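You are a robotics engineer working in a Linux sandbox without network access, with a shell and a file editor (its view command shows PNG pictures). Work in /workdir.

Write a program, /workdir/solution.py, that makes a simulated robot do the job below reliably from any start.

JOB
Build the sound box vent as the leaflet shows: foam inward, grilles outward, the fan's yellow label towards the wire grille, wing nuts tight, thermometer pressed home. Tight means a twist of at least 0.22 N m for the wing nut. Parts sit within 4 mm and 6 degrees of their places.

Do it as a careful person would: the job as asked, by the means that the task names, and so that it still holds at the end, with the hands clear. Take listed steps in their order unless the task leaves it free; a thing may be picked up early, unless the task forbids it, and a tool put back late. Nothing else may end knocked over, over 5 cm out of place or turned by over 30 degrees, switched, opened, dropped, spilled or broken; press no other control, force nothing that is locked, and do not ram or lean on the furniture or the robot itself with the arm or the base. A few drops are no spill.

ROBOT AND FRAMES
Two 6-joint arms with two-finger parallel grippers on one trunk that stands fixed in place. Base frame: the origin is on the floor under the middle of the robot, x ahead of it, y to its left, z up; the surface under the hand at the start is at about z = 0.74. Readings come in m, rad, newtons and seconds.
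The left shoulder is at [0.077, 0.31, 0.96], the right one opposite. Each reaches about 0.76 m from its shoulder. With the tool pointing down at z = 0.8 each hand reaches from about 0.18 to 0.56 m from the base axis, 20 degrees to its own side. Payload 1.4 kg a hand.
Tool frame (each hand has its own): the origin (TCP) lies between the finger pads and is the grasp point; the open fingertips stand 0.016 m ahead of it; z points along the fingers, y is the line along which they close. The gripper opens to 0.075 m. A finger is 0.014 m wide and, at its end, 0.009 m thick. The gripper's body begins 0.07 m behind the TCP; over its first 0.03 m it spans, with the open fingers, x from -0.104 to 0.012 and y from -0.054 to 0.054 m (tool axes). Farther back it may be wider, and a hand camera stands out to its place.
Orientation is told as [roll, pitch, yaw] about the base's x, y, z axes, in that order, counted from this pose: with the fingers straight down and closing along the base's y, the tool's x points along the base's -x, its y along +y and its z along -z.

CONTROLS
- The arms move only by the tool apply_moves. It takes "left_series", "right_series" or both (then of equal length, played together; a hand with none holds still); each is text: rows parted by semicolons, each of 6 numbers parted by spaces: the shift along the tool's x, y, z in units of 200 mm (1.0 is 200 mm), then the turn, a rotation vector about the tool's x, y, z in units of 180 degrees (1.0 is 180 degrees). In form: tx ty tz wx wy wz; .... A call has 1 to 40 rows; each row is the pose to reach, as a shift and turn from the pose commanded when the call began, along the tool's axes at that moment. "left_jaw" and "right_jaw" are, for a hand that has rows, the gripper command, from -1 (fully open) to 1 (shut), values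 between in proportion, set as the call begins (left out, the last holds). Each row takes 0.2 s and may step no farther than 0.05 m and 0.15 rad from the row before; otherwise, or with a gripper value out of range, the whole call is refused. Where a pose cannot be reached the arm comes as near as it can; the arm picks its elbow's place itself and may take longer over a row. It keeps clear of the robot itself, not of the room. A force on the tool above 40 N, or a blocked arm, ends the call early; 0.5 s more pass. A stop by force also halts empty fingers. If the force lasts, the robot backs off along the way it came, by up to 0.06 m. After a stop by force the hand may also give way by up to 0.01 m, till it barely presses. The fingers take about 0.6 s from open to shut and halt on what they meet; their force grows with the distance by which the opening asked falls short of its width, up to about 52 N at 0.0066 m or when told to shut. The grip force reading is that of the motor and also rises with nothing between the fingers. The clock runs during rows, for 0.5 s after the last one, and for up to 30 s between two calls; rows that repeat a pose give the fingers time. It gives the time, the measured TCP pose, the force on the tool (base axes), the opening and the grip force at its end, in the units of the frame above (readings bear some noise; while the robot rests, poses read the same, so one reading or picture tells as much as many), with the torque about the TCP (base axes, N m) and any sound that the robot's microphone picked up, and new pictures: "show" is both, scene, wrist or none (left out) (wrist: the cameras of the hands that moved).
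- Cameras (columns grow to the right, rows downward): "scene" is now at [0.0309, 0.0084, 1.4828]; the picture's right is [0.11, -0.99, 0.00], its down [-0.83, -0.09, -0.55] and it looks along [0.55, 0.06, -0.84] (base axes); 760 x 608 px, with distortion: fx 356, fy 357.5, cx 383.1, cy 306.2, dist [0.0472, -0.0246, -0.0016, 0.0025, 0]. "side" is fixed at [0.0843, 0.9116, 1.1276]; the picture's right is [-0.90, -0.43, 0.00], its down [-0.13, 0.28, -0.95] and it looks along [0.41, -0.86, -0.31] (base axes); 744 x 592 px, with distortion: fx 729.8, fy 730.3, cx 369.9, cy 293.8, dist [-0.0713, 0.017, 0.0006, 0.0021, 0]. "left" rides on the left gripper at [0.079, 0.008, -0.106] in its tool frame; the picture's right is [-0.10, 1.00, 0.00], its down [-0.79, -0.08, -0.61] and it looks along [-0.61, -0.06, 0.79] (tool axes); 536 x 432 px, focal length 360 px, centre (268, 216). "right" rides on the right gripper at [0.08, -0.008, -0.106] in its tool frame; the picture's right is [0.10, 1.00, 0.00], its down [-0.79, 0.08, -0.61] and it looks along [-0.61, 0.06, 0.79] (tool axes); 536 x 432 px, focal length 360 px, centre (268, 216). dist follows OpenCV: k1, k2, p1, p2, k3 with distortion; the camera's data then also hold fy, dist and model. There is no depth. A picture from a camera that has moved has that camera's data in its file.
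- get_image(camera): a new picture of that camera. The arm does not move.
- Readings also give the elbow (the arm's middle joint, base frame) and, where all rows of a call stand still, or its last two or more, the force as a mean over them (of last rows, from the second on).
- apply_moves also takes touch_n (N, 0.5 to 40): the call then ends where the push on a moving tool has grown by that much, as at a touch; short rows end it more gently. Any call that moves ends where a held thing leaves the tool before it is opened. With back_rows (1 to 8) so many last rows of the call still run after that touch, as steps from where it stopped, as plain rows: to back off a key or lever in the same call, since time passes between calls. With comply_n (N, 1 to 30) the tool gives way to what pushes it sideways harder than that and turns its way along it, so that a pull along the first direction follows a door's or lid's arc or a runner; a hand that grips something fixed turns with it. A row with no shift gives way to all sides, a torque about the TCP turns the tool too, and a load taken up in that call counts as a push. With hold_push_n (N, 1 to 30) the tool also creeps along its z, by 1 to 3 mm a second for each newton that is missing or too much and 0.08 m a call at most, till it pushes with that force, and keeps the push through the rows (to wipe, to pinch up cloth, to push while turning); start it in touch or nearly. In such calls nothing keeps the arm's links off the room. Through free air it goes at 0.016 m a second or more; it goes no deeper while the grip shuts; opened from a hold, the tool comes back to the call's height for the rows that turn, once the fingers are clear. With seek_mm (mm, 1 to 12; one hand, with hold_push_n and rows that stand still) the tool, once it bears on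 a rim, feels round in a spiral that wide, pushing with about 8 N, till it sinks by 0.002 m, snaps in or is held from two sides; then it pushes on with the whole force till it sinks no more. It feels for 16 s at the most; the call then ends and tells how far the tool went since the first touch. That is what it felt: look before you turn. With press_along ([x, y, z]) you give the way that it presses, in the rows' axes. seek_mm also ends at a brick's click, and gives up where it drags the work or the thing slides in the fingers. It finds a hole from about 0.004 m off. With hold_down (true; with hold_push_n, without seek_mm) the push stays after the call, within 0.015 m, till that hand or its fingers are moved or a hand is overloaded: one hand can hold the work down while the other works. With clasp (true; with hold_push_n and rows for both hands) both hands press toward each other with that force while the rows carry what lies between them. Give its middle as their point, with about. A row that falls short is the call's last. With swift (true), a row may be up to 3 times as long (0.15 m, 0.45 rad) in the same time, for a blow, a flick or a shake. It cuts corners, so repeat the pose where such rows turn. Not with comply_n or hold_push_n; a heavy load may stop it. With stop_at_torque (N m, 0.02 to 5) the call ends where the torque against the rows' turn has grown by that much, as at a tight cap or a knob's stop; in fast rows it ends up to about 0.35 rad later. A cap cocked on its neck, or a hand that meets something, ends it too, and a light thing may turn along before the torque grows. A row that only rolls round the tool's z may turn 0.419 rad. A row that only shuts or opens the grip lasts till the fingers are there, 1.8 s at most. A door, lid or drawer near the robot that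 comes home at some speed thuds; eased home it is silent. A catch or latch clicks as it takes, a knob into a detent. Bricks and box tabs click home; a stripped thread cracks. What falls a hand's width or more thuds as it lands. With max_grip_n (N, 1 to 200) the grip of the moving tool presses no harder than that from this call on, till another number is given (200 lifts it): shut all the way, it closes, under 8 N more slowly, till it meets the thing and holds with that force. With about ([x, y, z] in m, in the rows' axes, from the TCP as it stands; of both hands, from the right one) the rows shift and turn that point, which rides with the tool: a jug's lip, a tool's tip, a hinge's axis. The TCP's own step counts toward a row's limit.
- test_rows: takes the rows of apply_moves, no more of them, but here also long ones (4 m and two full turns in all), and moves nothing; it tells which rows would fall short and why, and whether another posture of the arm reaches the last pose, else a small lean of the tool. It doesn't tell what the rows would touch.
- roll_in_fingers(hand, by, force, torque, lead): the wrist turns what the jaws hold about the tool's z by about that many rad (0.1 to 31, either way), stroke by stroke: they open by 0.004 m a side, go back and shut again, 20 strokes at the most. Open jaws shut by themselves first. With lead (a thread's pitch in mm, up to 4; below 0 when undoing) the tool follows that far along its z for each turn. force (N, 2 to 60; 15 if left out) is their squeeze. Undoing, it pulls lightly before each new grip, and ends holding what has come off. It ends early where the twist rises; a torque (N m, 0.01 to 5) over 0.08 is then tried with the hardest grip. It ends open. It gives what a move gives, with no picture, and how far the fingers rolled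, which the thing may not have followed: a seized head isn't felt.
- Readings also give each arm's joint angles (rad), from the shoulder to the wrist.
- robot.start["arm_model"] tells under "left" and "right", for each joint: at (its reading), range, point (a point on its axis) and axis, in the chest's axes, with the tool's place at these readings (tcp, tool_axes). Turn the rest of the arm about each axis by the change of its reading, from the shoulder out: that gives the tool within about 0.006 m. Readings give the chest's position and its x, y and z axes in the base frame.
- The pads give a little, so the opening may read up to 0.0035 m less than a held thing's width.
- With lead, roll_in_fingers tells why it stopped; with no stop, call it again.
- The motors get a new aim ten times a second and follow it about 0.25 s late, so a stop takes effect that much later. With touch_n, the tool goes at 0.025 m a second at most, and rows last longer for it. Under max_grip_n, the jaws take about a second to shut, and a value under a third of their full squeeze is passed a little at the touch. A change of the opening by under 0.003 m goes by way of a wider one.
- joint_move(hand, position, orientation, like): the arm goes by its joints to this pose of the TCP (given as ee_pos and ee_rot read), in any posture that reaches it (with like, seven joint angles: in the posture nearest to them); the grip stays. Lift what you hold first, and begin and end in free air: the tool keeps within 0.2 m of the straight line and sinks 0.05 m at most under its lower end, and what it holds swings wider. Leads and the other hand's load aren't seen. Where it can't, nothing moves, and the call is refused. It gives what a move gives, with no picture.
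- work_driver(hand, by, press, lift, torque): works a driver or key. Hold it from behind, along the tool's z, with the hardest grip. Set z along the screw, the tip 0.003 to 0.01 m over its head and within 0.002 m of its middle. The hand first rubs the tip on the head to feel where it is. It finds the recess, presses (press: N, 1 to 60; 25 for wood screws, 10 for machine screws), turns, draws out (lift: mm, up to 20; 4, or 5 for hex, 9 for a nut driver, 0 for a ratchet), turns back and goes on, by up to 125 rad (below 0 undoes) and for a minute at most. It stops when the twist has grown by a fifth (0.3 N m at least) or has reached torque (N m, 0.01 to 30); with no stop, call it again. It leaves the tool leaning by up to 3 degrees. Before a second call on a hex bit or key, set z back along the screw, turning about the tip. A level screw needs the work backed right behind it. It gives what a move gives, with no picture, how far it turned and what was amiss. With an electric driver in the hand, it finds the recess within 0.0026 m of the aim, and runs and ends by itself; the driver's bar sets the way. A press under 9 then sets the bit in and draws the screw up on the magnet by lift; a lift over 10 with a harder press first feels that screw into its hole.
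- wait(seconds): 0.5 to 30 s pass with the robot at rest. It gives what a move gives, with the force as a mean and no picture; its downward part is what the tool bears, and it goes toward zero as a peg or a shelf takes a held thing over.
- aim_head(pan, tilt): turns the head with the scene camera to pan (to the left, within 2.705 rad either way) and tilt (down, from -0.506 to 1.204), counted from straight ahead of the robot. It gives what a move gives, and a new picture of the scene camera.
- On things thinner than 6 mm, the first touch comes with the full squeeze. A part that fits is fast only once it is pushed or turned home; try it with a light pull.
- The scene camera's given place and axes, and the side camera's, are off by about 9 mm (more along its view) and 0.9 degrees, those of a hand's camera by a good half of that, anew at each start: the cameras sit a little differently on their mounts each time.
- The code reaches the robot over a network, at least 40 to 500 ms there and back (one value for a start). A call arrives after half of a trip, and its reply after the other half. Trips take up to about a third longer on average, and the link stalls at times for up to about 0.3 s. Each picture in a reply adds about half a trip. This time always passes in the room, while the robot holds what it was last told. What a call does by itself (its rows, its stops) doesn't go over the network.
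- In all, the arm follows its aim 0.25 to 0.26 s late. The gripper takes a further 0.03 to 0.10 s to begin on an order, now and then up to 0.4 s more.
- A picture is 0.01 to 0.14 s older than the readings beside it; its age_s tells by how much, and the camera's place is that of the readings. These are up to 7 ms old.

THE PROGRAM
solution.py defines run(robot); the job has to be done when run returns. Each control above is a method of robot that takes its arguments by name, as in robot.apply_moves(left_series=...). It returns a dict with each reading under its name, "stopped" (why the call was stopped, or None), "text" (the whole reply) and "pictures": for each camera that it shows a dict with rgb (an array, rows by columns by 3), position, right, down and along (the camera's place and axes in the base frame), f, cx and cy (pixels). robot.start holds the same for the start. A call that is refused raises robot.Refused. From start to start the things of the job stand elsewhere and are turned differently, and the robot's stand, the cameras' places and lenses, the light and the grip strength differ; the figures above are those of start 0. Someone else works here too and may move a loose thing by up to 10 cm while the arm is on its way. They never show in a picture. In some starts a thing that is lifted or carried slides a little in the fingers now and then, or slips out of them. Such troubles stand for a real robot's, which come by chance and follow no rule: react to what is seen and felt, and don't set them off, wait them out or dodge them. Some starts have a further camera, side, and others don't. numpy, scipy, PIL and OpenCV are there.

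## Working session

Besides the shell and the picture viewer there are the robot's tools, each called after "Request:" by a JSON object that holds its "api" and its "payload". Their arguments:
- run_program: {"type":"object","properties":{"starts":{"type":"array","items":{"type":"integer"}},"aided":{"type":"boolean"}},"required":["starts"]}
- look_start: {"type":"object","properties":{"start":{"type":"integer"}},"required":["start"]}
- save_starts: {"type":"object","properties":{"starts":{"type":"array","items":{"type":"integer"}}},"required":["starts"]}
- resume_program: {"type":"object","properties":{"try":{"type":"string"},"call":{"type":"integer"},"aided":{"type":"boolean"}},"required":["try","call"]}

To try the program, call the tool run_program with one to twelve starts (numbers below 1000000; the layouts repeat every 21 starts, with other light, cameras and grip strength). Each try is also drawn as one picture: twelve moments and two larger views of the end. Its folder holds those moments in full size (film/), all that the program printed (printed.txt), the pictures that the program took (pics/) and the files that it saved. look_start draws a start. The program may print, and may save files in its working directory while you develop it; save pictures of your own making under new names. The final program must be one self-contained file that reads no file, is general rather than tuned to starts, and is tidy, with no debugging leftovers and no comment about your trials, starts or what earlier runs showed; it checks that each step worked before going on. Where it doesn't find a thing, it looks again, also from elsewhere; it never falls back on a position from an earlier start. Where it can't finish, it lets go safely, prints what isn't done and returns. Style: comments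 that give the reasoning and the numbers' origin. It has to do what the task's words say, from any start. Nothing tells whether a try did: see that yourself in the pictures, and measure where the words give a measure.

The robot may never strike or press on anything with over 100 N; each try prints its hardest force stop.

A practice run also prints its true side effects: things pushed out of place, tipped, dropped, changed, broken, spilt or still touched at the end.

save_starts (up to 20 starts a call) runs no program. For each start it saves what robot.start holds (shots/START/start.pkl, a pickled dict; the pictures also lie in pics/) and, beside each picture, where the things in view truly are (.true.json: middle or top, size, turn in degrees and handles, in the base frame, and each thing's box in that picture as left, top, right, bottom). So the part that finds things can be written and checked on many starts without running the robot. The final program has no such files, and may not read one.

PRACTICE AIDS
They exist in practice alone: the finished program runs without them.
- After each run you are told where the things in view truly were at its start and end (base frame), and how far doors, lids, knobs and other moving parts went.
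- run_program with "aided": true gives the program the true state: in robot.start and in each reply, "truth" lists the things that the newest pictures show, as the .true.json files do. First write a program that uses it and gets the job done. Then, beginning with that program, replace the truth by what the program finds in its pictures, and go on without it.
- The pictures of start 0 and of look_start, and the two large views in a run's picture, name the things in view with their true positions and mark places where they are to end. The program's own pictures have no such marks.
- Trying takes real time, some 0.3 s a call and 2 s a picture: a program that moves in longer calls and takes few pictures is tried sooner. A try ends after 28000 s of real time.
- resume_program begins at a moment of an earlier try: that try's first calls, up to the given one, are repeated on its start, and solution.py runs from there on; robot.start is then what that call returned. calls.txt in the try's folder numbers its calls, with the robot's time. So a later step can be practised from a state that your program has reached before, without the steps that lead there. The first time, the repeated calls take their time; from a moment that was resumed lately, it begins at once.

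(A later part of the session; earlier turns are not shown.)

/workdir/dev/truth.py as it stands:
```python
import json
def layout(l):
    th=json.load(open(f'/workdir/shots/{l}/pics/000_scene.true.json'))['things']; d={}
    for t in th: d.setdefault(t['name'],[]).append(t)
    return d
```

```bash
cd /workdir; cat dev/k6.py; cat dev/mock.py
```

```text
# ---------------------------------------------------------------------------------------------
# Looking, picking and putting.

# The middle of what a hand's camera sees below its fingertips, as a direction in the tool's axes.
GAZE = np.array([-0.41, 0, 0.91])
# How a thing may sit in the fingers, in the tool's axes: the pads fix all but a slide and a turn on them.
SLIDE = np.array([1 * MM, 0.15 * MM, 1 * MM, 0.3 * DEG, 1.5 * DEG, 0.3 * DEG])


TRIES = 5


def park_pose(hand):
    return tool_pose([0.25, 0.48 * SIDE[hand], 1.02], -0.1, 0.5 * SIDE[hand])


class Hands:
    def __init__(self, robot):
        self.rig = Rig(robot)
        self.room, self.world, self.arms = Room(self.rig), self.rig.world, self.rig.arms

    def other(self, arm):
        return next(a for a in self.arms.values() if a is not arm)

    def drive(self, arm, goal):
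        arm.follow(arm.route(goal, self.room.obstacles([arm.held], self.other(arm))), jaw=arm.jaw)

    def park(self, arm):
        goal = ik(arm.name, park_pose(arm.name))[0]
        if np.abs(arm.q - goal).max() > 0.1:
            self.drive(arm, goal)

    def travel(self, arm, T):
        self.park(self.other(arm))
        goal, room = arm.solve(T)
        if room < 0:
            raise Trouble("out of reach")
        self.drive(arm, goal)

    def view(self, arm, point, distance, along=-Z, variety=0.0):
        """Bring an empty hand's camera about that far from a point, looking as nearly as it can along a direction."""
        other, random, count = self.other(arm), self.world.random, 2000
        if not other.held:
            self.park(other)
        far = distance * random.uniform(0.7, 1.3, count)
        R = tool_pose(np.zeros(3), random.uniform(-45, 25, count) * DEG, random.uniform(-180, 180, count) * DEG)[:, :3, :3]
        eye = point - R @ GAZE * far[:, None]
        q, room = arm.solve(pose(eye - R @ arm.camera.read[:3, 3], R))
        cost = 2 * np.abs(far / distance - 1) - 2 * R @ GAZE @ unit(along) + 0.3 * np.linalg.norm((q - arm.q) * LEVER, axis=1)
        cost += 0.1 * np.abs(q[:, 5]) + variety * random.normal(size=count)
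        ok = np.flatnonzero(room > 0.05)
        ok = ok[np.argsort(cost[ok])][:400]
        own = arm.links + arm.fingers + [arm.hand, arm.camera]
        for k in ok[clearance(arm.boxes(q[ok], OPENING), self.room.obstacles(arm=other)) > 0.03]:
            if self.world.cast(eye[k], (point - eye[k])[None], own)[0][0] > 1 - 0.05 / far[k]:
                arm.jaw = OPENING
                return self.drive(arm, q[k])
        raise Trouble("no view")

    def glance(self, arm, without=None):
        """Take a picture with a hand's camera, and correct the belief by its fingers and the things at rest."""
        picture = self.rig.picture(arm.name)
        fingers = fit(self.world, picture, arm.fingers, 0.1, tries=12)
        T = arm.pose  # DEV
        things, saved = self.room.at_rest([without, arm.held, self.other(arm).held]), self.world.save()
        picture.share = fit(self.world, picture, things, 0.5, tries=150)
        if picture.share < 0.5:
            arm.hand.loosen(2 * PLAY)
            say("   loosened after", picture.share)
            picture.share = fit(self.world, picture, things, 0.45, tries=200)
            if picture.share < 0.45:
                self.world.restore(saved)
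        say("   glance", arm.name, fingers, picture.share, gap(T, arm.pose)[:3] * 1e3, gap(T, arm.pose)[3:] / DEG)
        snap(self, picture)  # DEV
        return picture

    def confirm(self, picture, thing, node, sigma, level=False):
        """Match one thing anew, allowing its node that much change, or else four times as much. True if it is there."""
        saved, before, results = self.world.save(), thing.pose, []
        for scale in (1, 4):
            node.loosen(scale * sigma, level)
            share = fit(self.world, picture, [thing], tries=32 * scale)
            _, seen, suited = likeness(picture, thing.shape, thing.pose[None], backdrop(self.world, picture, thing, thing.pose[None]))
            say("   confirm", thing.name, scale, share, seen[0], suited[0], gap(before, thing.pose)[:3] * 1e3, gap(before, thing.pose)[3:] / DEG)
            snap(self, picture, thing)  # DEV
            if share > 0.55 and suited[0] > 0.75:
                return True
            if share > 0.3 and suited[0] > 0.65:
                results.append((share + suited[0] - 0.02 * scale, self.world.save()))
            self.world.restore(saved)
        if results:
            self.world.restore(max(results, key=lambda result: result[0])[1])
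        return bool(results)

    def sight(self, arm, thing):
        """Check that a thing is where it is believed to be."""
        picture = self.glance(arm, thing if thing.name not in ("floor", "lid") else None)
        sigma = spread(1, 0.3, 0.5, 1) if thing.parent else spread(3, 0.3, 0.3, 3)
        if not self.confirm(picture, thing, thing, sigma, True):
            raise Trouble(f"the {thing.name} is not where it was")

    def sight_held(self, arm, eye=None):
        if not self.confirm(self.glance(eye or arm), arm.held, arm.grasp, SLIDE):
            raise Trouble(f"the {arm.held.name} does not show in the fingers")

    def roomiest(self, arm, thing, width, tool):
        """The opening that leaves the fingers most room, towards the thing and towards its neighbours."""
        if thing.name == "floor":
            return width + 0.009  # One finger goes into a slot.
        openings = np.minimum(width + np.array([0.01, 0.014, 0.019, 0.025]), OPENING)
        around = self.room.obstacles([thing])
        room = np.min([clearance(arm.boxes(arm.solve(up(np.full(4, h)) @ tool)[0], openings), around) for h in (0.008, 0.02)], 0)
        return openings[np.argmax(np.minimum(room + 0.004, (openings - width) / 2) - 0.01 * openings)]

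    def take(self, arm, thing, grip, force=200):
        """Come down on a thing and close the fingers on it."""
        def aim(height):
            return up(height) @ thing.pose @ grip.pose

        height = rise(thing, thing.pose, aim(0))[0]
        arm.jaw = self.roomiest(arm, thing, grip.width, aim(0))
        self.travel(arm, aim(height))
        before = thing.pose
        self.sight(arm, thing)
        if np.linalg.norm(gap(before, thing.pose)[:3]) > 0.006:
            arm.glide(aim(height))
            self.sight(arm, thing)
        arm.home_in(aim(height - 0.008), 0.002, tries=2)
        arm.glide(aim(0.002))
        arm.home_in(aim(0), 0.0015, tries=2)
        self.close(arm, thing, grip, force)

    def close(self, arm, thing, grip, force=200):
        d = gap(grip.pose, inv(thing.pose) @ arm.pose)
        arm.set_jaw(0, max_grip_n=force)
        say("   width", arm.width, grip.width, "grip off", d[:3] * 1e3, d[3:] / DEG)
        if not -0.004 < arm.width - grip.width < 0.003:
            raise Trouble(f"the fingers did not get the {thing.name}")
        # The pads square the thing up and centre it; its slide and turn on them stay as they were.
        self.touched(thing.parent)
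        arm.grasp.put(arm.hand, np.eye(4), SLIDE)
        thing.put(arm.grasp, inv(grip.pose @ nudge(d * [1, 0, 1, 0, 1, 0])), np.zeros(6))
        arm.held, arm.held_width = thing, arm.width

    def touched(self, thing):
        """The board under a thing that was handled may have shifted a little."""
        if thing and thing.line[-1].name in STANDS:
            thing.line[-1].loosen(spread(1, 0, 0, 0.3), True)

    def pick(self, arm, thing, grip):
        self.take(arm, thing, grip)
        arm.glide(up(hover(thing.shape, thing.pose, self.room.obstacles([thing]))) @ arm.pose)

    def let_go(self, arm, parent, sigma):
        thing = arm.held
        arm.relax()
        arm.set_jaw(self.roomiest(arm, thing, arm.width, arm.pose))
        thing.hang(parent, sigma)
        self.touched(parent)
        arm.held = None
        arm.glide(up(rise(thing, thing.pose, arm.pose)[0]) @ arm.pose)

    def lower(self, arm, seat, eye=None):
        """Carry the held thing over a seat and bring it home there; `eye` is the hand that watches."""
        thing = arm.held
        foot = thing.shape.corners[:, 2].min() * Z

        def move(height, within, tries, aside=0.0):
            aim = up(height) @ seat.pose @ pose(aside * Y) @ inv(thing.pose) @ arm.pose
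            arm.home_in(aim, within, carry(inv(arm.pose) @ thing.pose, foot), tries)

        def press(height):
            arm.glide(up(height) @ seat.pose @ inv(thing.pose) @ arm.pose, 0.004, learn=False)
            say("   down", gap(seat.pose, thing.pose)[:3] * 1e3, gap(seat.pose, thing.pose)[3:] / DEG, arm.force)

        def above():
            return (carry(thing.pose, foot) - carry(seat.pose, foot))[2]

        height = hover(thing.shape, seat.pose, self.room.obstacles([thing]))
        self.travel(arm, up(height) @ seat.pose @ pose(seat.aside * Y) @ inv(thing.pose) @ arm.pose)
        self.sight_held(arm)
        if eye:
            self.view(eye, carry(seat.pose, np.zeros(3)) + [0, 0.13 * SIDE[eye.name], 0], 0.27, [0, -SIDE[eye.name], -0.8])
            self.sight_held(arm, eye)
        for h in np.arange(height, seat.depth + 0.02, -0.025):
            move(h, 0.0015, 2, seat.aside)
            if above() > h + 0.008:
                raise Trouble(f"the {thing.name} is held up on its way down")
        if not seat.depth:
            move(0.007, 0.002, 2)
            return press(-0.003)
        for _ in range(3):
            move(seat.depth + 0.008, 0.001, 2)
            self.sight_held(arm, eye)
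            move(seat.depth + 0.005, 0.0007, 3)
            press(seat.depth - 0.011)
            rim = above()
            if rim > seat.depth - 0.0055:
                arm.seek()
                say("   sought", gap(seat.pose, thing.pose)[:3] * 1e3, gap(seat.pose, thing.pose)[3:] / DEG, arm.force)
            if above() < max(rim - 0.0015, seat.depth - 0.0055):
                press(-0.003)
                if above() < 0.0035:
                    return
            arm.relax()
            arm.glide(up(seat.depth + 0.008 - above()) @ arm.pose, learn=False)
        raise Trouble(f"the {thing.name} does not go home")

    def put(self, arm, seat):
        thing = arm.held
        self.lower(arm, seat, self.other(arm) if thing.name == "lid" else None)
        self.let_go(arm, seat.parent, SEATED)
        if seat.depth:
            thing.put(seat.parent, seat.T, spread(1, 2, 1, 1))
        else:
            thing.put(seat.parent, pose([*thing.T[:2, 3], seat.T[2, 3]], seat.T[:3, :3]), np.zeros(6))
            thing.loosen(spread(2, 0.3, 0.3, 4), True)
        self.sight(arm, thing)
        say("   lies", gap(seat.pose, thing.pose)[:3] * 1e3, gap(seat.pose, thing.pose)[3:] / DEG)
        tell(self, thing)  # DEV
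        if seat.depth:
            thing.put(seat.parent, seat.T, SEATED)

    def hand_over(self, giver, taker, grip, air):
        thing = giver.held
        self.travel(giver, air @ inv(thing.pose) @ giver.pose)
        self.sight_held(giver)
        taker.jaw = opening_for(grip.width)
        self.drive(taker, taker.solve(thing.pose @ grip.pose @ up(-0.06))[0])
        for back in (0.03, 0.015):
            picture = self.glance(taker)
            share = fit(self.world, picture, giver.fingers + [thing], 0.3, tries=150)
            say("   met", share)
            snap(self, picture, thing)  # DEV
            if share < 0.3:
                raise Trouble("the hands do not find each other")
            taker.home_in(thing.pose @ grip.pose @ up(-back), 0.002, tries=2)
        taker.home_in(thing.pose @ grip.pose, 0.0012, tries=3)
        self.close(taker, thing, grip)
        giver.held = None
        giver.set_jaw(opening_for(giver.width))
        giver.glide(giver.pose @ up(-0.05))

    def overview(self):
        for arm in self.arms.values():
            self.park(arm)
        return self.rig.picture("scene")

    def locate(self, thing):
        """Find a thing anew from close by. Where it is not near its last place, the head looks for it all over the table."""
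        for attempt in range(5):
            if attempt in (2, 4):
                self.room.find(self.overview(), thing)
            arm = self.arms["left" if middle(thing)[1] > 0 else "right"]
            # A standing panel is seen aslant, so that its face shows.
            face = thing.pose[:3, 1] * (thing.name in SEATS and thing.pose[2, 2] > 0.9)
            along = face * np.sign(face @ (middle(thing) - arm_root(arm.name))) - Z
            self.view(arm, middle(thing), min(0.19 + thing.shape.radius, 0.32) + 0.05 * (attempt == 1), along, 0.1 * attempt)
            picture, saved = self.glance(arm, thing), self.world.save()
            merit = self.room.find(picture, thing, middle(thing))
            snap(self, picture, thing)  # DEV
            if merit < 1.3:
                self.world.restore(saved)
            elif picture.inside(picture.project(middle(thing)), 30) and (
                    thing.name != "fan" or abs(unit(middle(thing) - picture.camera.pose[:3, 3]) @ thing.pose[:3, 1]) > 0.3):
                tell(self, thing)  # DEV
                return
        raise Trouble(f"the {thing.name} cannot be found")

    def recover(self):
        """After trouble: open a hand that has lost its load, and lift both hands clear. Returns the hand that still holds."""
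        for arm in self.arms.values():
            if arm.held and arm.width < arm.held_width - 0.004:
                arm.held.put(None, pose([*middle(arm.held)[:2], TABLE_Z + 0.03], turn(2, yaw_of(arm.held.pose))), np.zeros(6))
                arm.held = None
            if not arm.held and arm.jaw == 0:
                arm.set_jaw(opening_for(max(arm.width, 0.02)))
            q, room = arm.solve(up(np.linspace(0.008, 0.04, 5)) @ arm.pose)
            if arm.pose[2, 3] < 0.93 and room[0] > 0:
                arm.follow(list(q[room > 0]), learn=False)
        return next((arm for arm in self.arms.values() if arm.held), None)

    def bring(self, thing, goals, rests, finish=None):
        """Bring a thing to one of the goals, whatever regrips, searches and new tries that takes."""
        holder, unsure = None, thing.parent is None
        for _ in range(TRIES):
            try:
                if unsure and not holder:
                    self.locate(thing)
                planner = Planner(self.room, thing, holder)
                leg = planner.leg(goals) or planner.leg(goals, rests(thing))
                if leg:
                    arm, grip, seat = leg
                    if not holder:
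                        self.pick(arm, thing, grip)
                    if seat in goals:
                        (finish or self.put)(arm, seat)
                        return seat
                    self.put(arm, seat)
                    holder, unsure = None, not seat.depth
                    continue
                meeting = planner.meeting(goals)
                if not meeting:
                    raise Trouble("no way to bring the " + thing.name)
                giver, grip, taker, other_grip, air = meeting
                if not holder:
                    self.pick(giver, thing, grip)
                self.hand_over(giver, taker, other_grip, air)
                holder = taker
            except Trouble as trouble:
                say("  TROUBLE", trouble, self.rig.robot.n)
                holder, unsure = self.recover(), True
        raise Trouble(f"the {thing.name} could not be put in its place")

    def drag(self, thing, x, ys, force=200):
        """Slide a board towards the robot, to the nearest free place from x on, and square it to the base."""
        start, around = thing.pose, self.room.obstacles([thing])
        around = around[0][1:], around[1][1:]
        spare = min(0.008, clearance(boxes([(start[None], thing.shape)]), around)[0] - 0.001)
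        goals = []
        for x, y in itertools.product(np.arange(x, start[0, 3] - 0.01, 0.01), ys):
            T = flat_pose(x, y, start[2, 3], math.copysign(math.pi / 2, yaw_of(start)))
            way = start @ nudge(np.linspace(0, 1, 12)[:, None] * gap(start, T))
            if clearance(boxes([(way, thing.shape)]), around).min() > spare:
                goals.append(Seat(self.room.table, inv(self.room.table.pose) @ T, cost=40 * x + 10 * abs(y - ys[0])))
        say("  plan drag", start[:2, 3] * 1e3, spare, len(goals), [goal.pose[:2, 3] * 1e3 for goal in goals[:2]])
        leg = goals and Planner(self.room, thing, dragging=True).leg(goals)
        if not leg:
            raise Trouble(f"the {thing.name} cannot be drawn nearer")
        arm, grip, goal = leg
        self.take(arm, thing, grip, force)
        for _ in range(2):
            arm.glide(goal.pose @ inv(thing.pose) @ arm.pose, learn=False)
        self.let_go(arm, None, np.zeros(6))
        thing.put(None, flat_pose(*thing.pose[:2, 3], start[2, 3], yaw_of(thing.pose)), spread(3, 0.3, 0.05, 2))
        self.view(arm, thing.pose[:3, 3], 0.3)
        self.sight(arm, thing)
        tell(self, thing)  # DEV
# kinematic dry run of the whole job on true layouts: python mock.py verbose layouts...
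exec(open('/workdir/dev/lib.py').read()); exec(open('/workdir/dev/truth.py').read())
V=int(sys.argv[1]); _s=say; L=[]
def say(*a):
    if V>1 or 'TROUBLE' in a[0] or V and ('plan' in a[0] or 'meeting' in a[0]): _s(*a)
def tell(*a): pass
class R:
    n=0
    def __init__(s,l): s.start=pickle.load(open(f'/workdir/shots/{l}/start.pkl','rb'))
def setq(arm,q,w=None):
    arm.q=np.array(q); arm.command=arm.q.copy()
    if w is not None: arm.width=w
    for node,T in zip(arm.links+[arm.hand],arm_links(arm.name,arm.q)): node.read=T
    for node,side in zip(arm.fingers,(1,-1)): node.read=pose([0,side*arm.width/2,0])
def follow(arm,path,learn=True,jaw=None,**o):
    R.n+=1; R.rows+=len(path)+4
    if jaw: arm.jaw=jaw
    setq(arm,path[-1],jaw if jaw else None); return {'stopped':None}
Arm.follow=follow; Arm.relax=lambda a:0; Arm.seek=lambda a:0
def set_jaw(a,w,**o): a.jaw=w; setq(a,a.q,w or a.want); R.n+=1; R.rows+=6
Arm.set_jaw=set_jaw
_close=Hands.close
def close(s,arm,thing,grip,force=200): arm.want=grip.width; _close(s,arm,thing,grip,force); L.append(thing.name[:3]+arm.name[0].upper())
Hands.close=close
Hands.glance=lambda s,*a: None; Hands.confirm=lambda s,*a: True; Hands.overview=lambda s: None
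_find=Room.find; Room.find=lambda s,*a: 3; fit=lambda *a,**k: 1
def locate(s,thing):
    arm=s.arms["left" if middle(thing)[1] > 0 else "right"]; s.view(arm,middle(thing),min(0.19 + thing.shape.radius, 0.32))
Hands.locate=locate
def build(l):
    job=Job(R(l)); room=job.room; D=layout(l)
    pic=Picture(job.rig.robot.start['pictures']['scene'],job.rig.head); job.rig.head.read=camera_pose(job.rig.robot.start['pictures']['scene']); room.find_table(pic)
    for a in job.arms.values(): setq(a,ik(a.name,park_pose(a.name))[0]); a.camera.T=np.eye(4)
    def P(t,z): return flat_pose(*t['centre'][:2],z,t['yaw']*DEG)
    rack=room.add('rack',None,P(D['blue dust filter'][0],.758)); b=np.array([t['centre'] for t in D['rubber buffer']]); c=b.mean(0); d=b[b[:,1].argmax()]-b[b[:,1].argmin()]
    tray=room.add('tray',None,flat_pose(*c[:2],.778,math.atan2(d[1],d[0])-math.pi/2)@pose([.075,0,0]))
    for board,C in((rack,RACKED),(tray,ON_TRAY)):
        for n,pl in C.items():
            for at in pl: room.add(n,board,place(*at))
    job.floor=room.add('floor',None,P(D['vent floor'][0],.758)); job.lid=room.add('lid',None,P(D['vent lid'][0],.74))
    room.add('leaflet',None,flat_pose(job.lid.pose[0,3]+.115,job.lid.pose[1,3]+.07,.74,0)@pose(R=turn(1,LEAFLET_LEAN)))
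    for n,k in(('fan','cooling fan'),('baffle','foam baffle')):
        for t in D[k]:
            T=P(t,0)@pose(R=turn(0,t['tilt']*DEG))@pose(R=turn(2,math.pi*(n=='fan'))); T[:3,3]=t['centre']-T[:3,:3]@SHAPES[n].centre; room.add(n,None,T)
    rnd=np.random.default_rng(l); at=tray.pose@pose([[.17,.06,0],[0,-.17,0],[.21,0,0]][l%3])
    room.add('thermometer',None,flat_pose(*at[:2,3],0,rnd.uniform(0,7))@attitudes('thermometer')[[1,2,3,1,2][l%5]])
    return job
_meet=Planner.meeting
def meeting(s,goals):
    r=_meet(s,goals)
    if not r:
        for seat in [None]+goals[:2]:
            print('   why',s.thing.name,(seat.pose if seat else s.thing.pose)[:3,3],[[(int(np.isfinite(s.costs(a,seat,e)).sum())) for e in(0,1)] for a in s.arms])
        pickle.dump((s,goals),open('/workdir/tmp/why.pkl','wb')) if 0 else 0
        raise Stop("no way for the "+s.thing.name)
    return r
class Stop(Exception): pass
Planner.meeting=meeting
if __name__=='__main__':
  for l in map(int,sys.argv[2:]):
    job=build(l); L.clear(); R.n=R.rows=0; t=time.time(); bad=[]
    for k,step in list(enumerate(job.steps()))[1:]:
        try: step()
        except (Trouble,Stop) as e:
            bad.append((k,str(e)))
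            for a in job.arms.values():
                if a.held: a.held.put(None,pose([0,0,-5]),np.zeros(6)); a.held=None
    print(l,' '.join(L),bad,'calls',R.n,'rows',R.rows,'cpu %.0f'%(time.time()-t),flush=True)
```

```bash
cd /workdir; ls runs | tr '\n' ' '; echo; cat dev/brief.sh; cat dev/lib.py | head -40; cat dev/truth.py; grep "== step" runs/016_start24/out.txt; head -c 600 runs/016_start24/calls.txt; cat tmp/d9.py
```

```text
003_start20 004_start0 005_start0 006_start13 006_start3 007_start4 008_start42 008_start43 008_start44 008_start45 008_start46 008_start47 008_start48 008_start49 008_start50 008_start51 008_start52 009_start47 010_start42 010_start47 011_start47 012_start47 013_start49 014_start45 014_start49 015_start42 016_start24 016_start34 017_start24 018_start24 018_start34 019_start63 019_start64 019_start65 019_start68 019_start70 019_start71 019_start76 019_start82 
#!/bin/bash
grep -E "^==|TROUBLE|plan|!!|lies|Error|width|sought|meeting" runs/$1*/out.txt | cut -c1-${2:-170}
# loads the pieces into one namespace, plus drawing helpers
import os,pickle,json,glob,sys
for _k in sorted(glob.glob('/workdir/dev/k[0-9].py')): exec(compile(open(_k).read(),_k,'exec'))
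np.set_printoptions(suppress=True,linewidth=170,precision=3)
def cam_pose(p): 
    R=np.stack([p['right'],p['down'],p['along']],1); u,_,v=np.linalg.svd(R); return pose(p['position'],u@v)
def read_pose(o,h): return pose(o[h+'_ee_pos'],Rotation.from_euler('xyz',o[h+'_ee_rot']).as_matrix()@DOWN)
def draw(world,pic,things,sc=2,rot=None,col=(0,255,255),im=None):
    if im is None: im=cv2.resize(np.clip(pic.rgb,0,255).astype(np.uint8)[...,::-1],None,fx=sc,fy=sc,interpolation=cv2.INTER_CUBIC)
    s=world.outline(pic,things,3)
    for p in s['pixel']:
        x,y=((p+.5)*sc-.5).round().astype(int); im[y,x]=col
        if sc>=2: im[y,min(x+1,im.shape[1]-1)]=col
    return im
def sheet(ims,cols,out):
    H=max(i.shape[0] for i in ims);W=max(i.shape[1] for i in ims); rows=(len(ims)+cols-1)//cols
    o=np.zeros((rows*H,min(cols,len(ims))*W,3),np.uint8)
    for k,i in enumerate(ims): o[k//cols*H:k//cols*H+i.shape[0],k%cols*W:k%cols*W+i.shape[1]]=i
    cv2.imwrite(out,o)
def flip(im): return im[::-1,::-1].copy()
def bundle(views,builders,par,free,rounds=3,prior=3.,first_tries=100,verbose=True):
    """views: list of (world,pic,things); builders: {node name: f(par)->list of solids}"""
    free=list(free); par=dict(par); p0=np.array([par[k] for k in free],float)
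    covs=[v[0].cov.copy() for v in views]; T0=[[n.T.copy() for n in v[0].nodes] for v in views]
    for it in range(rounds):
        shapes={k:Shape(*f(par)) for k,f in builders.items()}
        dC={}
        for k,f in builders.items():
            base=np.vstack([c for _,c in f(par)]); dC[k]=np.stack([(np.vstack([c for _,c in f({**par,p:par[p]+.01})])-base)*100*MM for p in free],-1)
        H=np.eye(len(free))/prior**2; g=-(np.array([par[k] for k in free])-p0)/prior**2; qs=[];rs=[]
        for (w,pic,things),cov,Ts in zip(views,covs,T0):
            for n in w.nodes:
                if n.name in shapes: n.shape=shapes[n.name]
            w.cov=cov.copy() if it==0 else cov*1.0
            q=fit(w,pic,things,tries=first_tries if it==0 else 1,spacing=5); qs.append(q)
            if q<=0: continue
            s=dict(w.last); s['pixel']=pic.project(s['X'])
            push=np.stack([((pic.project(s["X"]+1e-5*e)-s["pixel"])*s["across"]).sum(1) for e in np.eye(3)],1)*1e5
            Jp=np.zeros((len(push),len(free)))
            for num in np.unique(s['owner']):
import json
def layout(l):
    th=json.load(open(f'/workdir/shots/{l}/pics/000_scene.true.json'))['things']; d={}
    for t in th: d.setdefault(t['name'],[]).append(t)
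    return d
== step 0  call 0 cpu 0.85
== step 1  call 4 cpu 16.20
== step 2  call 13 cpu 22.02
== step 3 (baffle 2) call 26 cpu 23.93
== step 4 (baffle 1) call 60 cpu 29.71
== step 5 (baffle 0) call 82 cpu 35.33
== step 6 (fan 0) call 107 cpu 42.49
== step 7 (filter 0) call 133 cpu 49.70
== step 8 (louvre 0) call 156 cpu 57.39
== step 9 (grille 0) call 206 cpu 73.84
== step 10 (0) call 229 cpu 82.59
== step 11 (1) call 309 cpu 96.06
== step 12  call 398 cpu 138.55
== step 13 (0) call 445 cpu 154.68
== step 14 (1) call 469 cpu 162.09
== step 15 (2) call 502 cpu 167.11
== step 16 (3) call 552 cpu 176.09
1 2.3 s apply_moves
2 5.8 s apply_moves
3 7.1 s aim_head
4 7.3 s get_image
5 30.3 s apply_moves
6 30.5 s get_image
7 35.5 s apply_moves
8 35.7 s get_image
9 42.1 s apply_moves
10 47.7 s apply_moves
11 47.9 s get_image
12 52.2 s apply_moves
13 52.4 s get_image
14 58.9 s apply_moves
15 59.0 s get_image
16 60.9 s apply_moves
17 61.9 s apply_moves
18 63.0 s apply_moves
19 64.2 s apply_moves
20 65.5 s apply_moves
21 66.5 s apply_moves
22 67.5 s apply_moves
23 68.8 s apply_moves
24 70.2 s apply_moves
25 73.6 s apply_moves
26 73.8 s get_image
27 79.6 s apply_moves
28 79.8 s get_image
29 82.1 s apply_exec(open('/workdir/dev/lib.py').read())
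class R:
    def __init__(s,l): s.start=pickle.load(open(f'/workdir/shots/{l}/start.pkl','rb'))
_s=say
def say(*a):
    if a[1] in('thermometer',): _s(*a)
ims=[]
for r in sys.argv[2:]:
    f=sorted(glob.glob(f'runs/{r}/pics/*scene.png'))[1]; d=json.load(open(f[:-3]+'json')); d['rgb']=cv2.imread(f)[...,::-1].copy()
    job=Job(R(0)); job.rig.head.read=camera_pose(d); pic=Picture(d,job.rig.head)
    for a in job.arms.values(): a.update({a.name+'_ee_pos':park_pose(a.name)[:3,3],a.name+'_ee_rot':Rotation.from_matrix(park_pose(a.name)[:3,:3]@DOWN).as_euler('xyz'),a.name+'_grip_width':.075,a.name+'_wrist_force':0})
    job.room.survey(pic); th=job.room.things['thermometer'][0]; x,y=(pic.project(middle(th))*3).astype(int)
    ims.append(np.pad(draw(job.world,pic,[th],3),((90,90),(90,90),(0,0)))[y:y+180,x:x+180])
sheet(ims,6,f'tmp/a{sys.argv[1]}.png')
```

```bash
cd /workdir; export OMP_NUM_THREADS=1 OPENBLAS_NUM_THREADS=1; python - <<'E'
import pickle,collections,numpy as np
L=pickle.load(open('runs/016_start24/log.pkl','rb'))
t0=0; S=collections.defaultdict(lambda:[0,0,0])
for n,name,k,o in L:
    if 't' not in o: S[name+'?'][0]+=1; continue
    dt=o['t']-t0; t0=o['t']
    rows=max([len(k.get(h+'_series','').split(';')) for h in('left','right')]) if name=='apply_moves' else 0
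    key=name+(' seek' if 'seek_mm' in k else ' long' if rows>8 else ' short' if rows else '')
    S[key][0]+=1; S[key][1]+=dt; S[key][2]+=rows
for k,v in S.items(): print(k,v[0],'%.0f s'%v[1],'rows',v[2])
print(L[-1][3].keys())
E
ls -la --time-style=full-iso runs/016_start24/state_* | awk '{print $7,$9}' | head -30
```

```text
apply_moves short 401 585 s rows 1028
apply_moves long 73 473 s rows 1626
aim_head 1 1 s rows 0
get_image? 102 0 s rows 0
apply_moves seek 13 193 s rows 26
joint_move 8 7 s rows 0
dict_keys(['stopped', 'text', 'taken', 'truth'])
10:25:25.468259513 runs/016_start24/state_000.pkl
10:25:47.304260266 runs/016_start24/state_004.pkl
10:26:12.684261140 runs/016_start24/state_013.pkl
10:26:27.968261667 runs/016_start24/state_026.pkl
10:27:28.584263756 runs/016_start24/state_060.pkl
10:28:00.564264859 runs/016_start24/state_082.pkl
10:28:37.832266143 runs/016_start24/state_107.pkl
10:29:20.656267619 runs/016_start24/state_133.pkl
10:29:59.932268972 runs/016_start24/state_156.pkl
10:31:36.500272301 runs/016_start24/state_206.pkl
10:32:16.888273693 runs/016_start24/state_229.pkl
10:35:05.696279510 runs/016_start24/state_309.pkl
10:38:10.676285886 runs/016_start24/state_398.pkl
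10:39:33.476288739 runs/016_start24/state_445.pkl
10:40:12.140290072 runs/016_start24/state_469.pkl
10:41:24.136292553 runs/016_start24/state_502.pkl
10:43:40.368297248 runs/016_start24/state_552.pkl
10:45:21.408300731 runs/016_start24/state_598.pkl
```

```bash
cd /workdir; awk '/== step 10/,/== step 12/' runs/016_start24/out.txt | grep -v "@" | cut -c1-170 | head -120
```

```text
== step 10 (0) call 229 cpu 82.59
  plan wall ((left [36.0 2.2 75.0] [0.1 0.0 -1.0] 1)) 2.89 2
   glance left 0.43 0.64 [6.1 2.1 1.8] [-0.1 0.2 0.2]
   confirm wall 1 0.68 11984.07 0.88 [0.4 0.1 0.0] [-0.1 -0.2 -0.0]
   width 0.0158 0.0164 grip off [0.2 -0.1 1.0] [-0.0 -0.0 0.0]
   glance left 0.43 0.55 [-5.1 -1.2 -0.5] [-0.5 0.2 0.1]
   confirm wall 1 0.66 17596.90 0.89 [-0.5 -0.0 -0.1] [0.0 0.4 0.0]
   glance left 0.44 0.55 [0.5 -3.3 -1.4] [0.4 0.5 -0.1]
   confirm wall 1 0.72 17606.05 0.88 [0.3 -0.0 -0.5] [-0.0 -0.3 -0.0]
   down [-0.7 -0.8 10.4] [0.1 -0.1 0.1] [-0.7 1.6 8.2]
   sought [1.9 -2.5 12.4] [1.5 1.3 1.0] [-0.3 0.8 2.0]
   glance left 0.38 0.52 [0.6 1.3 0.6] [-0.3 0.1 -0.1]
   confirm wall 1 0.72 17512.67 0.90 [-0.5 -0.0 -0.1] [-0.0 0.3 0.0]
   down [0.1 1.2 9.2] [0.3 0.1 0.3] [0.0 1.2 8.0]
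   sought [1.1 -0.2 10.5] [2.0 0.7 1.1] [-1.2 1.3 1.5]
   glance left 0.42 0.57 [-1.1 -2.3 -0.9] [0.1 0.0 0.3]
   confirm wall 1 0.78 17146.72 0.89 [-1.9 0.1 1.3] [-0.0 1.3 -0.2]
   down [1.2 -1.1 9.6] [-0.2 -0.1 0.1] [-0.6 1.2 8.2]
   sought [2.7 -0.4 8.6] [2.3 -1.9 0.5] [0.1 -0.1 2.7]
  TROUBLE the wall does not go home 278
  plan wall ((left [36.2 2.3 74.5] [0.2 0.0 -1.0] 1)) 2.32 2
   glance left 0.39 0.55 [-2.6 -0.1 -0.4] [-0.6 -0.1 0.2]
   confirm wall 1 0.67 17385.30 0.87 [2.3 -0.1 -0.8] [-0.0 -1.4 0.1]
   glance left 0.43 0.53 [1.0 -1.2 -0.1] [0.1 0.5 -0.1]
   confirm wall 1 0.73 20248.96 0.91 [-0.4 -0.1 1.3] [-0.1 0.7 0.0]
   down [0.9 1.8 10.2] [0.3 -0.1 0.0] [-0.6 0.7 9.9]
   sought [2.1 1.0 10.6] [-0.8 -0.7 0.2] [0.2 1.4 1.9]
   glance left 0.39 0.56 [-0.3 -1.5 -0.8] [0.2 -0.1 -0.0]
   confirm wall 1 0.79 20176.96 0.90 [0.2 -0.1 -0.0] [-0.1 -0.0 -0.0]
   down [-1.7 -1.1 2.3] [-0.0 0.1 0.3] [0.3 -1.2 3.1]
   down [-1.7 -1.1 2.1] [-0.0 0.1 0.2] [0.5 -0.7 3.4]
   loosened after 0.49
   glance left 0.36 0.49 [-0.7 -1.0 0.5] [0.1 0.4 -0.1]
   confirm wall 1 0.73 10464.25 0.95 [-0.4 -0.1 -0.5] [0.1 0.4 0.1]
   lies [-0.4 -0.1 -0.5] [0.1 0.4 0.1]
   truth wall [317.0 95.0 795.0] -91.00 0 belief off [8.5 3.1 0.4]
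== step 11 (1) call 309 cpu 96.06
  plan wall ((left [0.0 2.2 75.0] [0.1 0.0 -1.0] 47) (left [0.0 2.2 75.0] [-0.3 -0.0 -1.0] 1)) 6.59 11
   glance left 0.52 0.91 [3.2 3.8 0.4] [0.1 0.1 0.2]
   confirm wall 1 0.70 16513.23 0.93 [0.3 0.2 0.0] [-0.1 -0.1 0.2]
   width 0.0163 0.0164 grip off [2.1 0.3 2.0] [0.2 0.6 0.0]
   glance left 0.34 0.74 [2.6 -3.6 1.3] [-0.2 0.2 -0.2]
   confirm wall 1 0.76 21722.52 0.97 [-0.6 0.0 0.0] [0.0 0.5 -0.1]
   down [0.0 -1.4 -0.3] [-0.1 -0.1 0.1] [0.9 -0.8 3.5]
   glance left 0.30 0.68 [-1.6 -1.8 -1.0] [0.1 0.1 0.2]
   confirm wall 1 0.74 13748.05 0.93 [3.6 -1.0 0.3] [0.1 -0.8 0.0]
   lies [3.5 -2.2 0.3] [0.1 -0.8 0.0]
   truth wall [479.0 382.0 808.0] -90.00 0 belief off [10.6 5.1 -1.3]
   glance left 0.49 0.72 [1.9 0.6 -2.3] [0.1 0.1 -0.1]
   find wall False 0.51 (0.32 11978.17 30507.08) (0.81 0.09 -0.19 0.04 -0.11) 2884 [491.0 385.7 807.1] [-0.0 0.0 1.0] -90.54
   glance left 0.54 0.73 [-0.6 0.9 -1.6] [-0.1 -0.1 -0.2]
   find wall False 0.40 (0.28 8164.44 20996.58) (0.70 -0.10 -0.23 -0.25 -0.21) 2380 [491.4 385.1 806.9] [-0.0 -0.0 1.0] -90.40
   find wall False 0.67 (0.47 125.33 4112.21) (-0.15 0.20 0.02 1.17 -0.22) 20456 [326.8 90.1 795.9] [-0.0 -0.0 1.0] -91.56
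   glance left 0.40 0.58 [-0.4 -2.3 -1.1] [0.1 0.2 0.0]
   find wall True 0.55 (0.40 -345.06 24658.82) (1.05 -0.64 -0.33 -0.31 -0.67) 2884 [327.0 98.3 795.9] [-0.0 -0.0 1.0] -91.32
   loosened after 0.49
   glance left 0.53 0.49 [1.9 -1.0 -2.6] [-0.3 0.1 0.0]
   find wall True 2.04 (0.83 -1537.79 36291.23) (2.54 -0.23 0.70 0.16 -0.35) 1732 [327.0 98.4 795.8] [-0.0 -0.0 1.0] -91.33
   truth wall [317.0 95.0 795.0] -91.00 0 belief off [10.0 3.4 0.8]
  plan wall ((left [24.0 2.2 75.0] [0.0 0.0 -1.0] 35) (left [0.0 2.2 75.0] [-0.3 -0.0 -1.0] 1)) 6.98 12
   glance left 0.32 0.51 [-3.2 -1.4 0.5] [-0.3 0.3 0.1]
   confirm wall 1 0.72 11689.71 0.89 [-0.4 -0.2 -0.1] [0.1 0.5 0.1]
   width 0.0161 0.0164 grip off [1.8 -0.9 0.8] [0.4 0.5 -0.4]
   glance left 0.44 0.78 [-1.7 1.3 -0.9] [0.3 0.1 0.4]
   confirm wall 1 0.74 19635.13 0.94 [0.0 0.1 -1.1] [-0.0 -0.0 -0.2]
   down [-0.7 3.6 1.2] [0.7 -0.1 -0.0] [-1.2 0.6 3.2]
   glance left 0.54 0.75 [-1.2 1.5 -0.9] [-0.2 0.0 -0.0]
   confirm wall 1 0.69 11271.03 0.87 [3.2 1.5 0.1] [-0.2 -0.3 0.2]
   lies [3.2 5.7 0.1] [-0.2 -0.3 0.2]
   truth wall [392.0 386.0 808.0] 120.00 0 belief off [10.7 3.4 -1.4]
   glance left 0.53 0.63 [1.5 -0.4 -2.1] [-0.1 -0.0 -0.0]
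   find wall False 1.98 (0.48 43449.28 26442.52) (2.28 1.67 1.72 0.71 0.74) 2524 [405.1 390.8 806.5] [-0.0 -0.0 1.0] 119.61
   truth wall [392.0 386.0 808.0] 120.00 0 belief off [13.1 4.8 -1.5]
  plan wall ((left [0.0 2.2 75.0] [-0.3 -0.0 -1.0] 1)) 2.65 2
   loosened after 0.46
   glance left 0.39 0.46 [0.6 -0.7 -1.5] [-0.1 0.2 0.4]
   confirm wall 1 0.75 14941.69 0.95 [-2.1 1.6 0.2] [-0.0 0.2 0.2]
   width 0.0159 0.0164 grip off [0.5 0.4 0.8] [0.1 0.2 0.2]
   loosened after 0.40
   glance left 0.32 0.41 [0.0 0.0 0.0] [0.0 0.0 0.0]
   confirm wall 1 0.64 23111.81 0.97 [-0.3 -0.0 0.5] [-0.1 0.2 -0.0]
   loosened after 0.47
   glance left 0.27 0.47 [1.3 -0.2 -0.2] [0.0 0.8 -0.2]
   confirm wall 1 0.64 23063.82 0.97 [-0.2 -0.0 0.1] [-0.0 0.0 0.0]
   down [-0.9 0.2 8.3] [-0.2 0.2 0.3] [0.3 2.1 8.8]
   sought [0.1 -1.2 6.8] [-0.4 1.0 1.0] [-0.5 1.5 2.5]
   down [-1.3 -1.4 6.9] [-0.2 0.6 0.7] [-4.9 3.5 3.5]
   loosened after 0.46
   glance left 0.28 0.46 [0.3 -0.5 -0.2] [-0.1 0.3 -0.1]
   confirm wall 1 0.67 17792.12 0.96 [-2.0 -0.0 0.2] [-0.0 1.4 -0.3]
   down [1.1 0.5 -0.8] [0.3 -0.5 0.1] [1.6 2.7 3.3]
   down [1.1 -0.1 -0.6] [0.1 -0.3 0.1] [3.4 0.5 0.7]
   loosened after 0.45
   glance left 0.30 0.45 [0.0 0.0 0.0] [0.0 0.0 0.0]
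   confirm wall 1 0.63 10256.64 0.93 [0.5 -0.3 -1.4] [0.2 -0.8 -0.0]
   lies [0.3 -0.2 -1.4] [0.2 -0.8 -0.0]
   truth wall [424.0 93.0 795.0] 89.00 0 belief off [10.6 2.2 -0.5]
== step 12  call 398 cpu 138.55
```

```bash
cd /workdir; awk '/== step 12/,/== end/' runs/016_start24/out.txt | grep -v -E "@|glance|loosened" | cut -c1-150 | head -100
```

```text
== step 12  call 398 cpu 138.55
   find lid False 3.34 (0.76 154989.16 66536.29) (3.23 3.34 1.00 1.09 0.97 3.24) 10272 [601.5 101.7 754.1] [0.0 0.0 1.0] -90.37
   truth lid [590.0 100.0 755.0] -90.00 0 belief off [11.5 1.7 -0.9]
  plan drag [601.5 101.7] 0.008 3 ([570.0 101.7] [580.0 101.7])
  plan lid ((left [-3.0 -1.1 26.6] [0.0 0.2 -1.0] 1)) 27.04 3
   confirm lid 1 0.67 95345.79 0.96 [0.1 -0.0 -0.0] [0.0 -0.0 0.0]
   width 0.0246 0.02312 grip off [1.1 -2.6 -5.2] [0.4 0.0 0.1]
   confirm lid 1 0.58 64254.96 0.94 [0.1 -0.0 0.1] [-0.0 0.1 0.0]
   truth lid [546.0 103.0 755.0] -89.00 0 belief off [12.8 1.6 -0.7]
  plan lid ((left [-3.0 0.0 28.0] [0.4 0.0 -0.9] 1)) 3.13 2
   find lid False 1.92 (0.32 136898.58 59883.52) (1.29 1.17 1.66 1.01 1.92 1.91) 10224 [558.3 168.3 754.2] [-0.0 -0.0 1.0] 90.82
   truth lid [546.0 103.0 755.0] -89.00 0 belief off [12.3 65.3 -0.8]
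  TROUBLE no way to bring the lid 417
   find lid False 2.81 (0.60 141870.73 60414.12) (2.16 2.74 2.13 0.86 1.72 2.81) 8880 [558.7 104.5 754.7] [0.0 -0.0 1.0] -89.13
   truth lid [546.0 103.0 755.0] -89.00 0 belief off [12.7 1.5 -0.3]
  plan lid ((left [-3.0 0.0 28.0] [0.4 0.0 -0.9] 1)) 3.06 2
   confirm lid 1 0.59 108437.48 0.93 [0.1 0.1 -0.2] [0.1 0.0 -0.1]
   width 0.0215 0.0204 grip off [-0.2 0.6 -0.9] [-0.2 0.0 -0.2]
   confirm lid 1 0.67 121632.51 0.89 [0.3 0.1 0.5] [0.1 -0.3 -0.3]
   confirm lid 1 0.74 25018.33 0.86 [-0.2 -0.8 -0.3] [0.1 0.2 0.0]
   confirm lid 1 0.74 25416.38 0.83 [-0.3 0.1 -0.1] [0.1 0.1 0.1]
   down [-1.4 -1.4 13.7] [-0.7 0.7 0.1] [0.3 -0.5 -2.0]
   down [-0.5 0.6 -2.3] [-0.5 0.2 -0.0] [-1.0 0.9 4.8]
   confirm lid 1 0.74 101605.29 0.90 [0.0 0.0 -0.0] [-0.0 -0.0 -0.0]
   lies [0.1 0.2 -0.6] [-0.0 -0.2 -0.2]
   truth lid [371.0 94.0 858.0] -91.00 0 belief off [11.9 1.8 -0.0]
== step 13 (0) call 445 cpu 154.68
  plan buffer ((right [0.0 -2.3 18.8] [0.0 0.3 -1.0] 3)) 4.84 9
   confirm buffer 1 0.91 1777.32 0.92 [-0.1 0.3 0.0] [-0.0 -0.0 0.0]
   width 0.02 0.022 grip off [-1.1 -2.4 -2.5] [0.4 -0.2 0.1]
   confirm buffer 1 0.82 2001.52 0.92 [-0.1 1.3 0.6] [0.1 0.1 0.0]
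   confirm buffer 1 0.84 1986.76 0.94 [-0.1 0.3 -0.3] [-0.0 0.1 0.0]
   down [-0.8 -0.6 5.5] [-0.1 -0.2 0.4] [-0.1 -0.1 1.4]
   down [0.5 0.6 -1.0] [-0.1 -0.1 -0.1] [-1.0 0.7 5.3]
   confirm buffer 1 0.87 1640.20 0.85 [0.5 0.4 -0.7] [-0.0 0.0 0.0]
   lies [0.5 0.4 -0.7] [-0.0 0.0 0.0]
   truth buffer [295.0 -43.0 856.0] 180.00 0 belief off [11.0 1.7 0.0]
== step 14 (1) call 469 cpu 162.09
  plan buffer ((right [1.8 1.0 17.1] [0.0 0.0 -1.0] 3)) 4.39 7
   confirm buffer 1 0.91 1902.90 0.90 [0.1 0.2 0.0] [0.0 -0.0 -0.1]
   width 0.0205 0.022 grip off [0.8 0.8 -0.5] [0.0 0.2 -0.1]
   confirm buffer 1 0.79 2211.96 0.95 [0.1 0.1 0.3] [0.2 -0.2 -0.0]
   confirm buffer 1 0.87 2209.27 0.94 [0.0 0.1 -0.1] [0.1 -0.0 -0.0]
   down [0.9 -1.0 19.5] [-0.5 0.3 -0.3] [2.2 0.6 9.8]
   !! 486 stopped stopped in row 2 (right hand): it sank and bears again, or is held from two sides; the commanded pose is now the measured one
   sought [0.9 1.1 -1.8] [0.8 2.5 -0.7] [-0.2 -1.7 3.0]
   down [-0.9 1.0 6.6] [0.9 0.3 0.0] [-4.7 -2.1 -0.8]
   confirm buffer 1 0.87 2208.05 0.95 [0.0 0.0 -0.0] [0.0 -0.0 -0.0]
   down [0.1 -1.7 19.7] [-0.2 0.3 -0.2] [2.2 -0.4 9.3]
   !! 497 stopped stopped in row 2 (right hand): it sank and bears again, or is held from two sides; the commanded pose is now the measured one
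   sought [0.9 1.5 -1.7] [-0.8 1.8 -0.9] [-0.2 -0.4 4.5]
   down [-0.4 1.1 -1.6] [0.2 0.1 -0.2] [-3.7 -1.8 -0.7]
   confirm buffer 1 0.87 1578.30 0.89 [0.3 1.0 -0.4] [-0.0 -0.1 0.0]
   lies [0.3 0.9 -0.4] [-0.0 -0.1 0.0]
   truth buffer [442.0 -45.0 856.0] 180.00 0 belief off [10.2 1.0 0.5]
== step 15 (2) call 502 cpu 167.11
  plan buffer ((left [-8.3 1.5 18.8] [0.6 -0.1 -0.8] 1)) 5.99 5
   confirm buffer 1 0.94 2185.66 0.90 [0.2 0.1 0.0] [-0.0 -0.2 -0.0]
   width 0 0.022 grip off [-22.6 -14.2 -22.7] [4.0 -0.1 -1.9]
  TROUBLE the fingers did not get the buffer 512
   find buffer False 2.97 (0.76 2080.50 1136.51) (2.96 2.95 2.92 2.97 2.88) 1632 [329.8 -230.0 781.2] [-0.0 -0.0 1.0] 151.21
   truth buffer [321.0 -230.0 782.0] -91.00 0 belief off [8.8 -0.0 -0.8]
  plan buffer ((left [5.7 -3.3 19.1] [-0.5 0.3 -0.8] 1)) 5.67 5
   confirm buffer 1 0.94 2325.18 0.91 [-0.3 0.1 0.1] [0.1 0.1 0.1]
   width 0.0199 0.022 grip off [-0.4 1.2 0.2] [-0.2 -0.1 -0.3]
   confirm buffer 1 0.60 2069.58 0.93 [-0.6 0.4 1.6] [0.6 0.9 -0.0]
   confirm buffer 1 0.69 2061.02 0.91 [-0.2 0.1 -0.0] [-0.1 -0.2 0.0]
   down [0.7 2.2 21.7] [0.3 1.0 -0.9] [-3.1 -1.2 17.8]
   sought [2.0 3.4 22.3] [1.6 0.4 -1.3] [-0.7 -0.2 2.6]
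   confirm buffer 1 0.55 2060.39 0.92 [-0.1 0.0 -0.0] [0.1 0.0 0.0]
   down [-0.9 -1.1 21.7] [-0.1 0.4 -0.5] [-2.9 -3.0 16.9]
   !! 547 stopped stopped in row 2 (left hand): it sank and bears again, or is held from two sides; the commanded pose is now the measured one
   sought [-1.8 2.0 -0.1] [-1.3 -0.7 -1.3] [-0.4 -1.6 4.4]
   down [-1.1 2.2 -0.9] [0.7 1.2 -0.7] [0.1 -2.4 7.3]
   confirm buffer 1 0.87 1945.46 0.85 [-1.0 1.3 0.2] [0.1 -0.1 -0.1]
   lies [-0.7 0.9 0.2] [0.1 -0.1 -0.0]
   truth buffer [301.0 234.0 857.0] 25.00 0 belief off [11.8 2.7 -0.0]
== step 16 (3) call 552 cpu 176.09
  plan buffer ((right [-0.0 -0.1 18.1] [0.0 0.1 -1.0] 6) (left [-0.1 -0.1 18.1] [0.1 0.1 -1.0] 1)) 9.55 13
   confirm buffer 1 0.91 1820.51 0.92 [0.0 0.3 0.1] [0.0 -0.0 -0.0]
   width 0.021 0.022 grip off [-0.4 -1.0 -0.3] [0.3 -0.1 -0.1]
   confirm buffer 1 0.58 2170.09 0.97 [0.1 0.7 0.6] [0.3 -0.1 -0.0]
   down [-1.5 0.6 -0.6] [0.3 0.4 -0.0] [0.8 -0.3 4.0]
   confirm buffer 1 0.58 1880.41 0.93 [1.1 -1.3 -0.1] [0.0 -0.0 0.1]
   lies [-0.5 0.7 -0.1] [0.0 -0.0 0.1]
   truth buffer [315.0 27.0 856.0] 180.00 0 belief off [9.8 2.1 -0.1]
   find buffer False 2.80 (0.72 2534.72 1427.63) (2.79 2.80 2.73 2.80 2.76) 1752 [324.8 29.1 856.1] [0.0 0.0 1.0] 91.93
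   truth buffer [315.0 27.0 856.0] 180.00 0 belief off [9.8 2.1 0.1]
  plan buffer ((left [0.1 -0.0 18.1] [-0.1 0.0 -1.0] 1)) 4.65 2
   confirm buffer 1 0.79 2226.17 0.89 [-0.6 0.3 -0.2] [-0.0 -0.0 -0.2]
   width 0.0202 0.022 grip off [-0.6 -0.3 -1.2] [0.1 0.1 0.0]
   confirm buffer 1 0.78 2560.72 0.93 [-1.8 0.3 0.3] [0.1 0.5 0.0]
   confirm buffer 1 0.64 2536.27 0.91 [-0.3 0.1 -0.3] [0.1 0.2 0.0]
   down [-1.8 0.8 18.3] [0.5 0.3 0.0] [2.1 -0.4 1.2]
   sought [-0.4 1.1 -1.3] [2.5 0.9 0.8] [-0.3 0.1 1.0]
   down [-1.2 1.1 -0.7] [0.6 0.5 -0.0] [-3.7 0.4 -0.3]
   confirm buffer 1 0.84 1992.36 0.83 [-0.6 0.2 -0.7] [-0.1 0.1 0.0]
   lies [-0.5 0.2 -0.7] [-0.1 0.1 0.0]
   truth buffer [446.0 230.0 856.0] -2.00 0 belief off [13.5 2.3 0.3]
== end call 598
```

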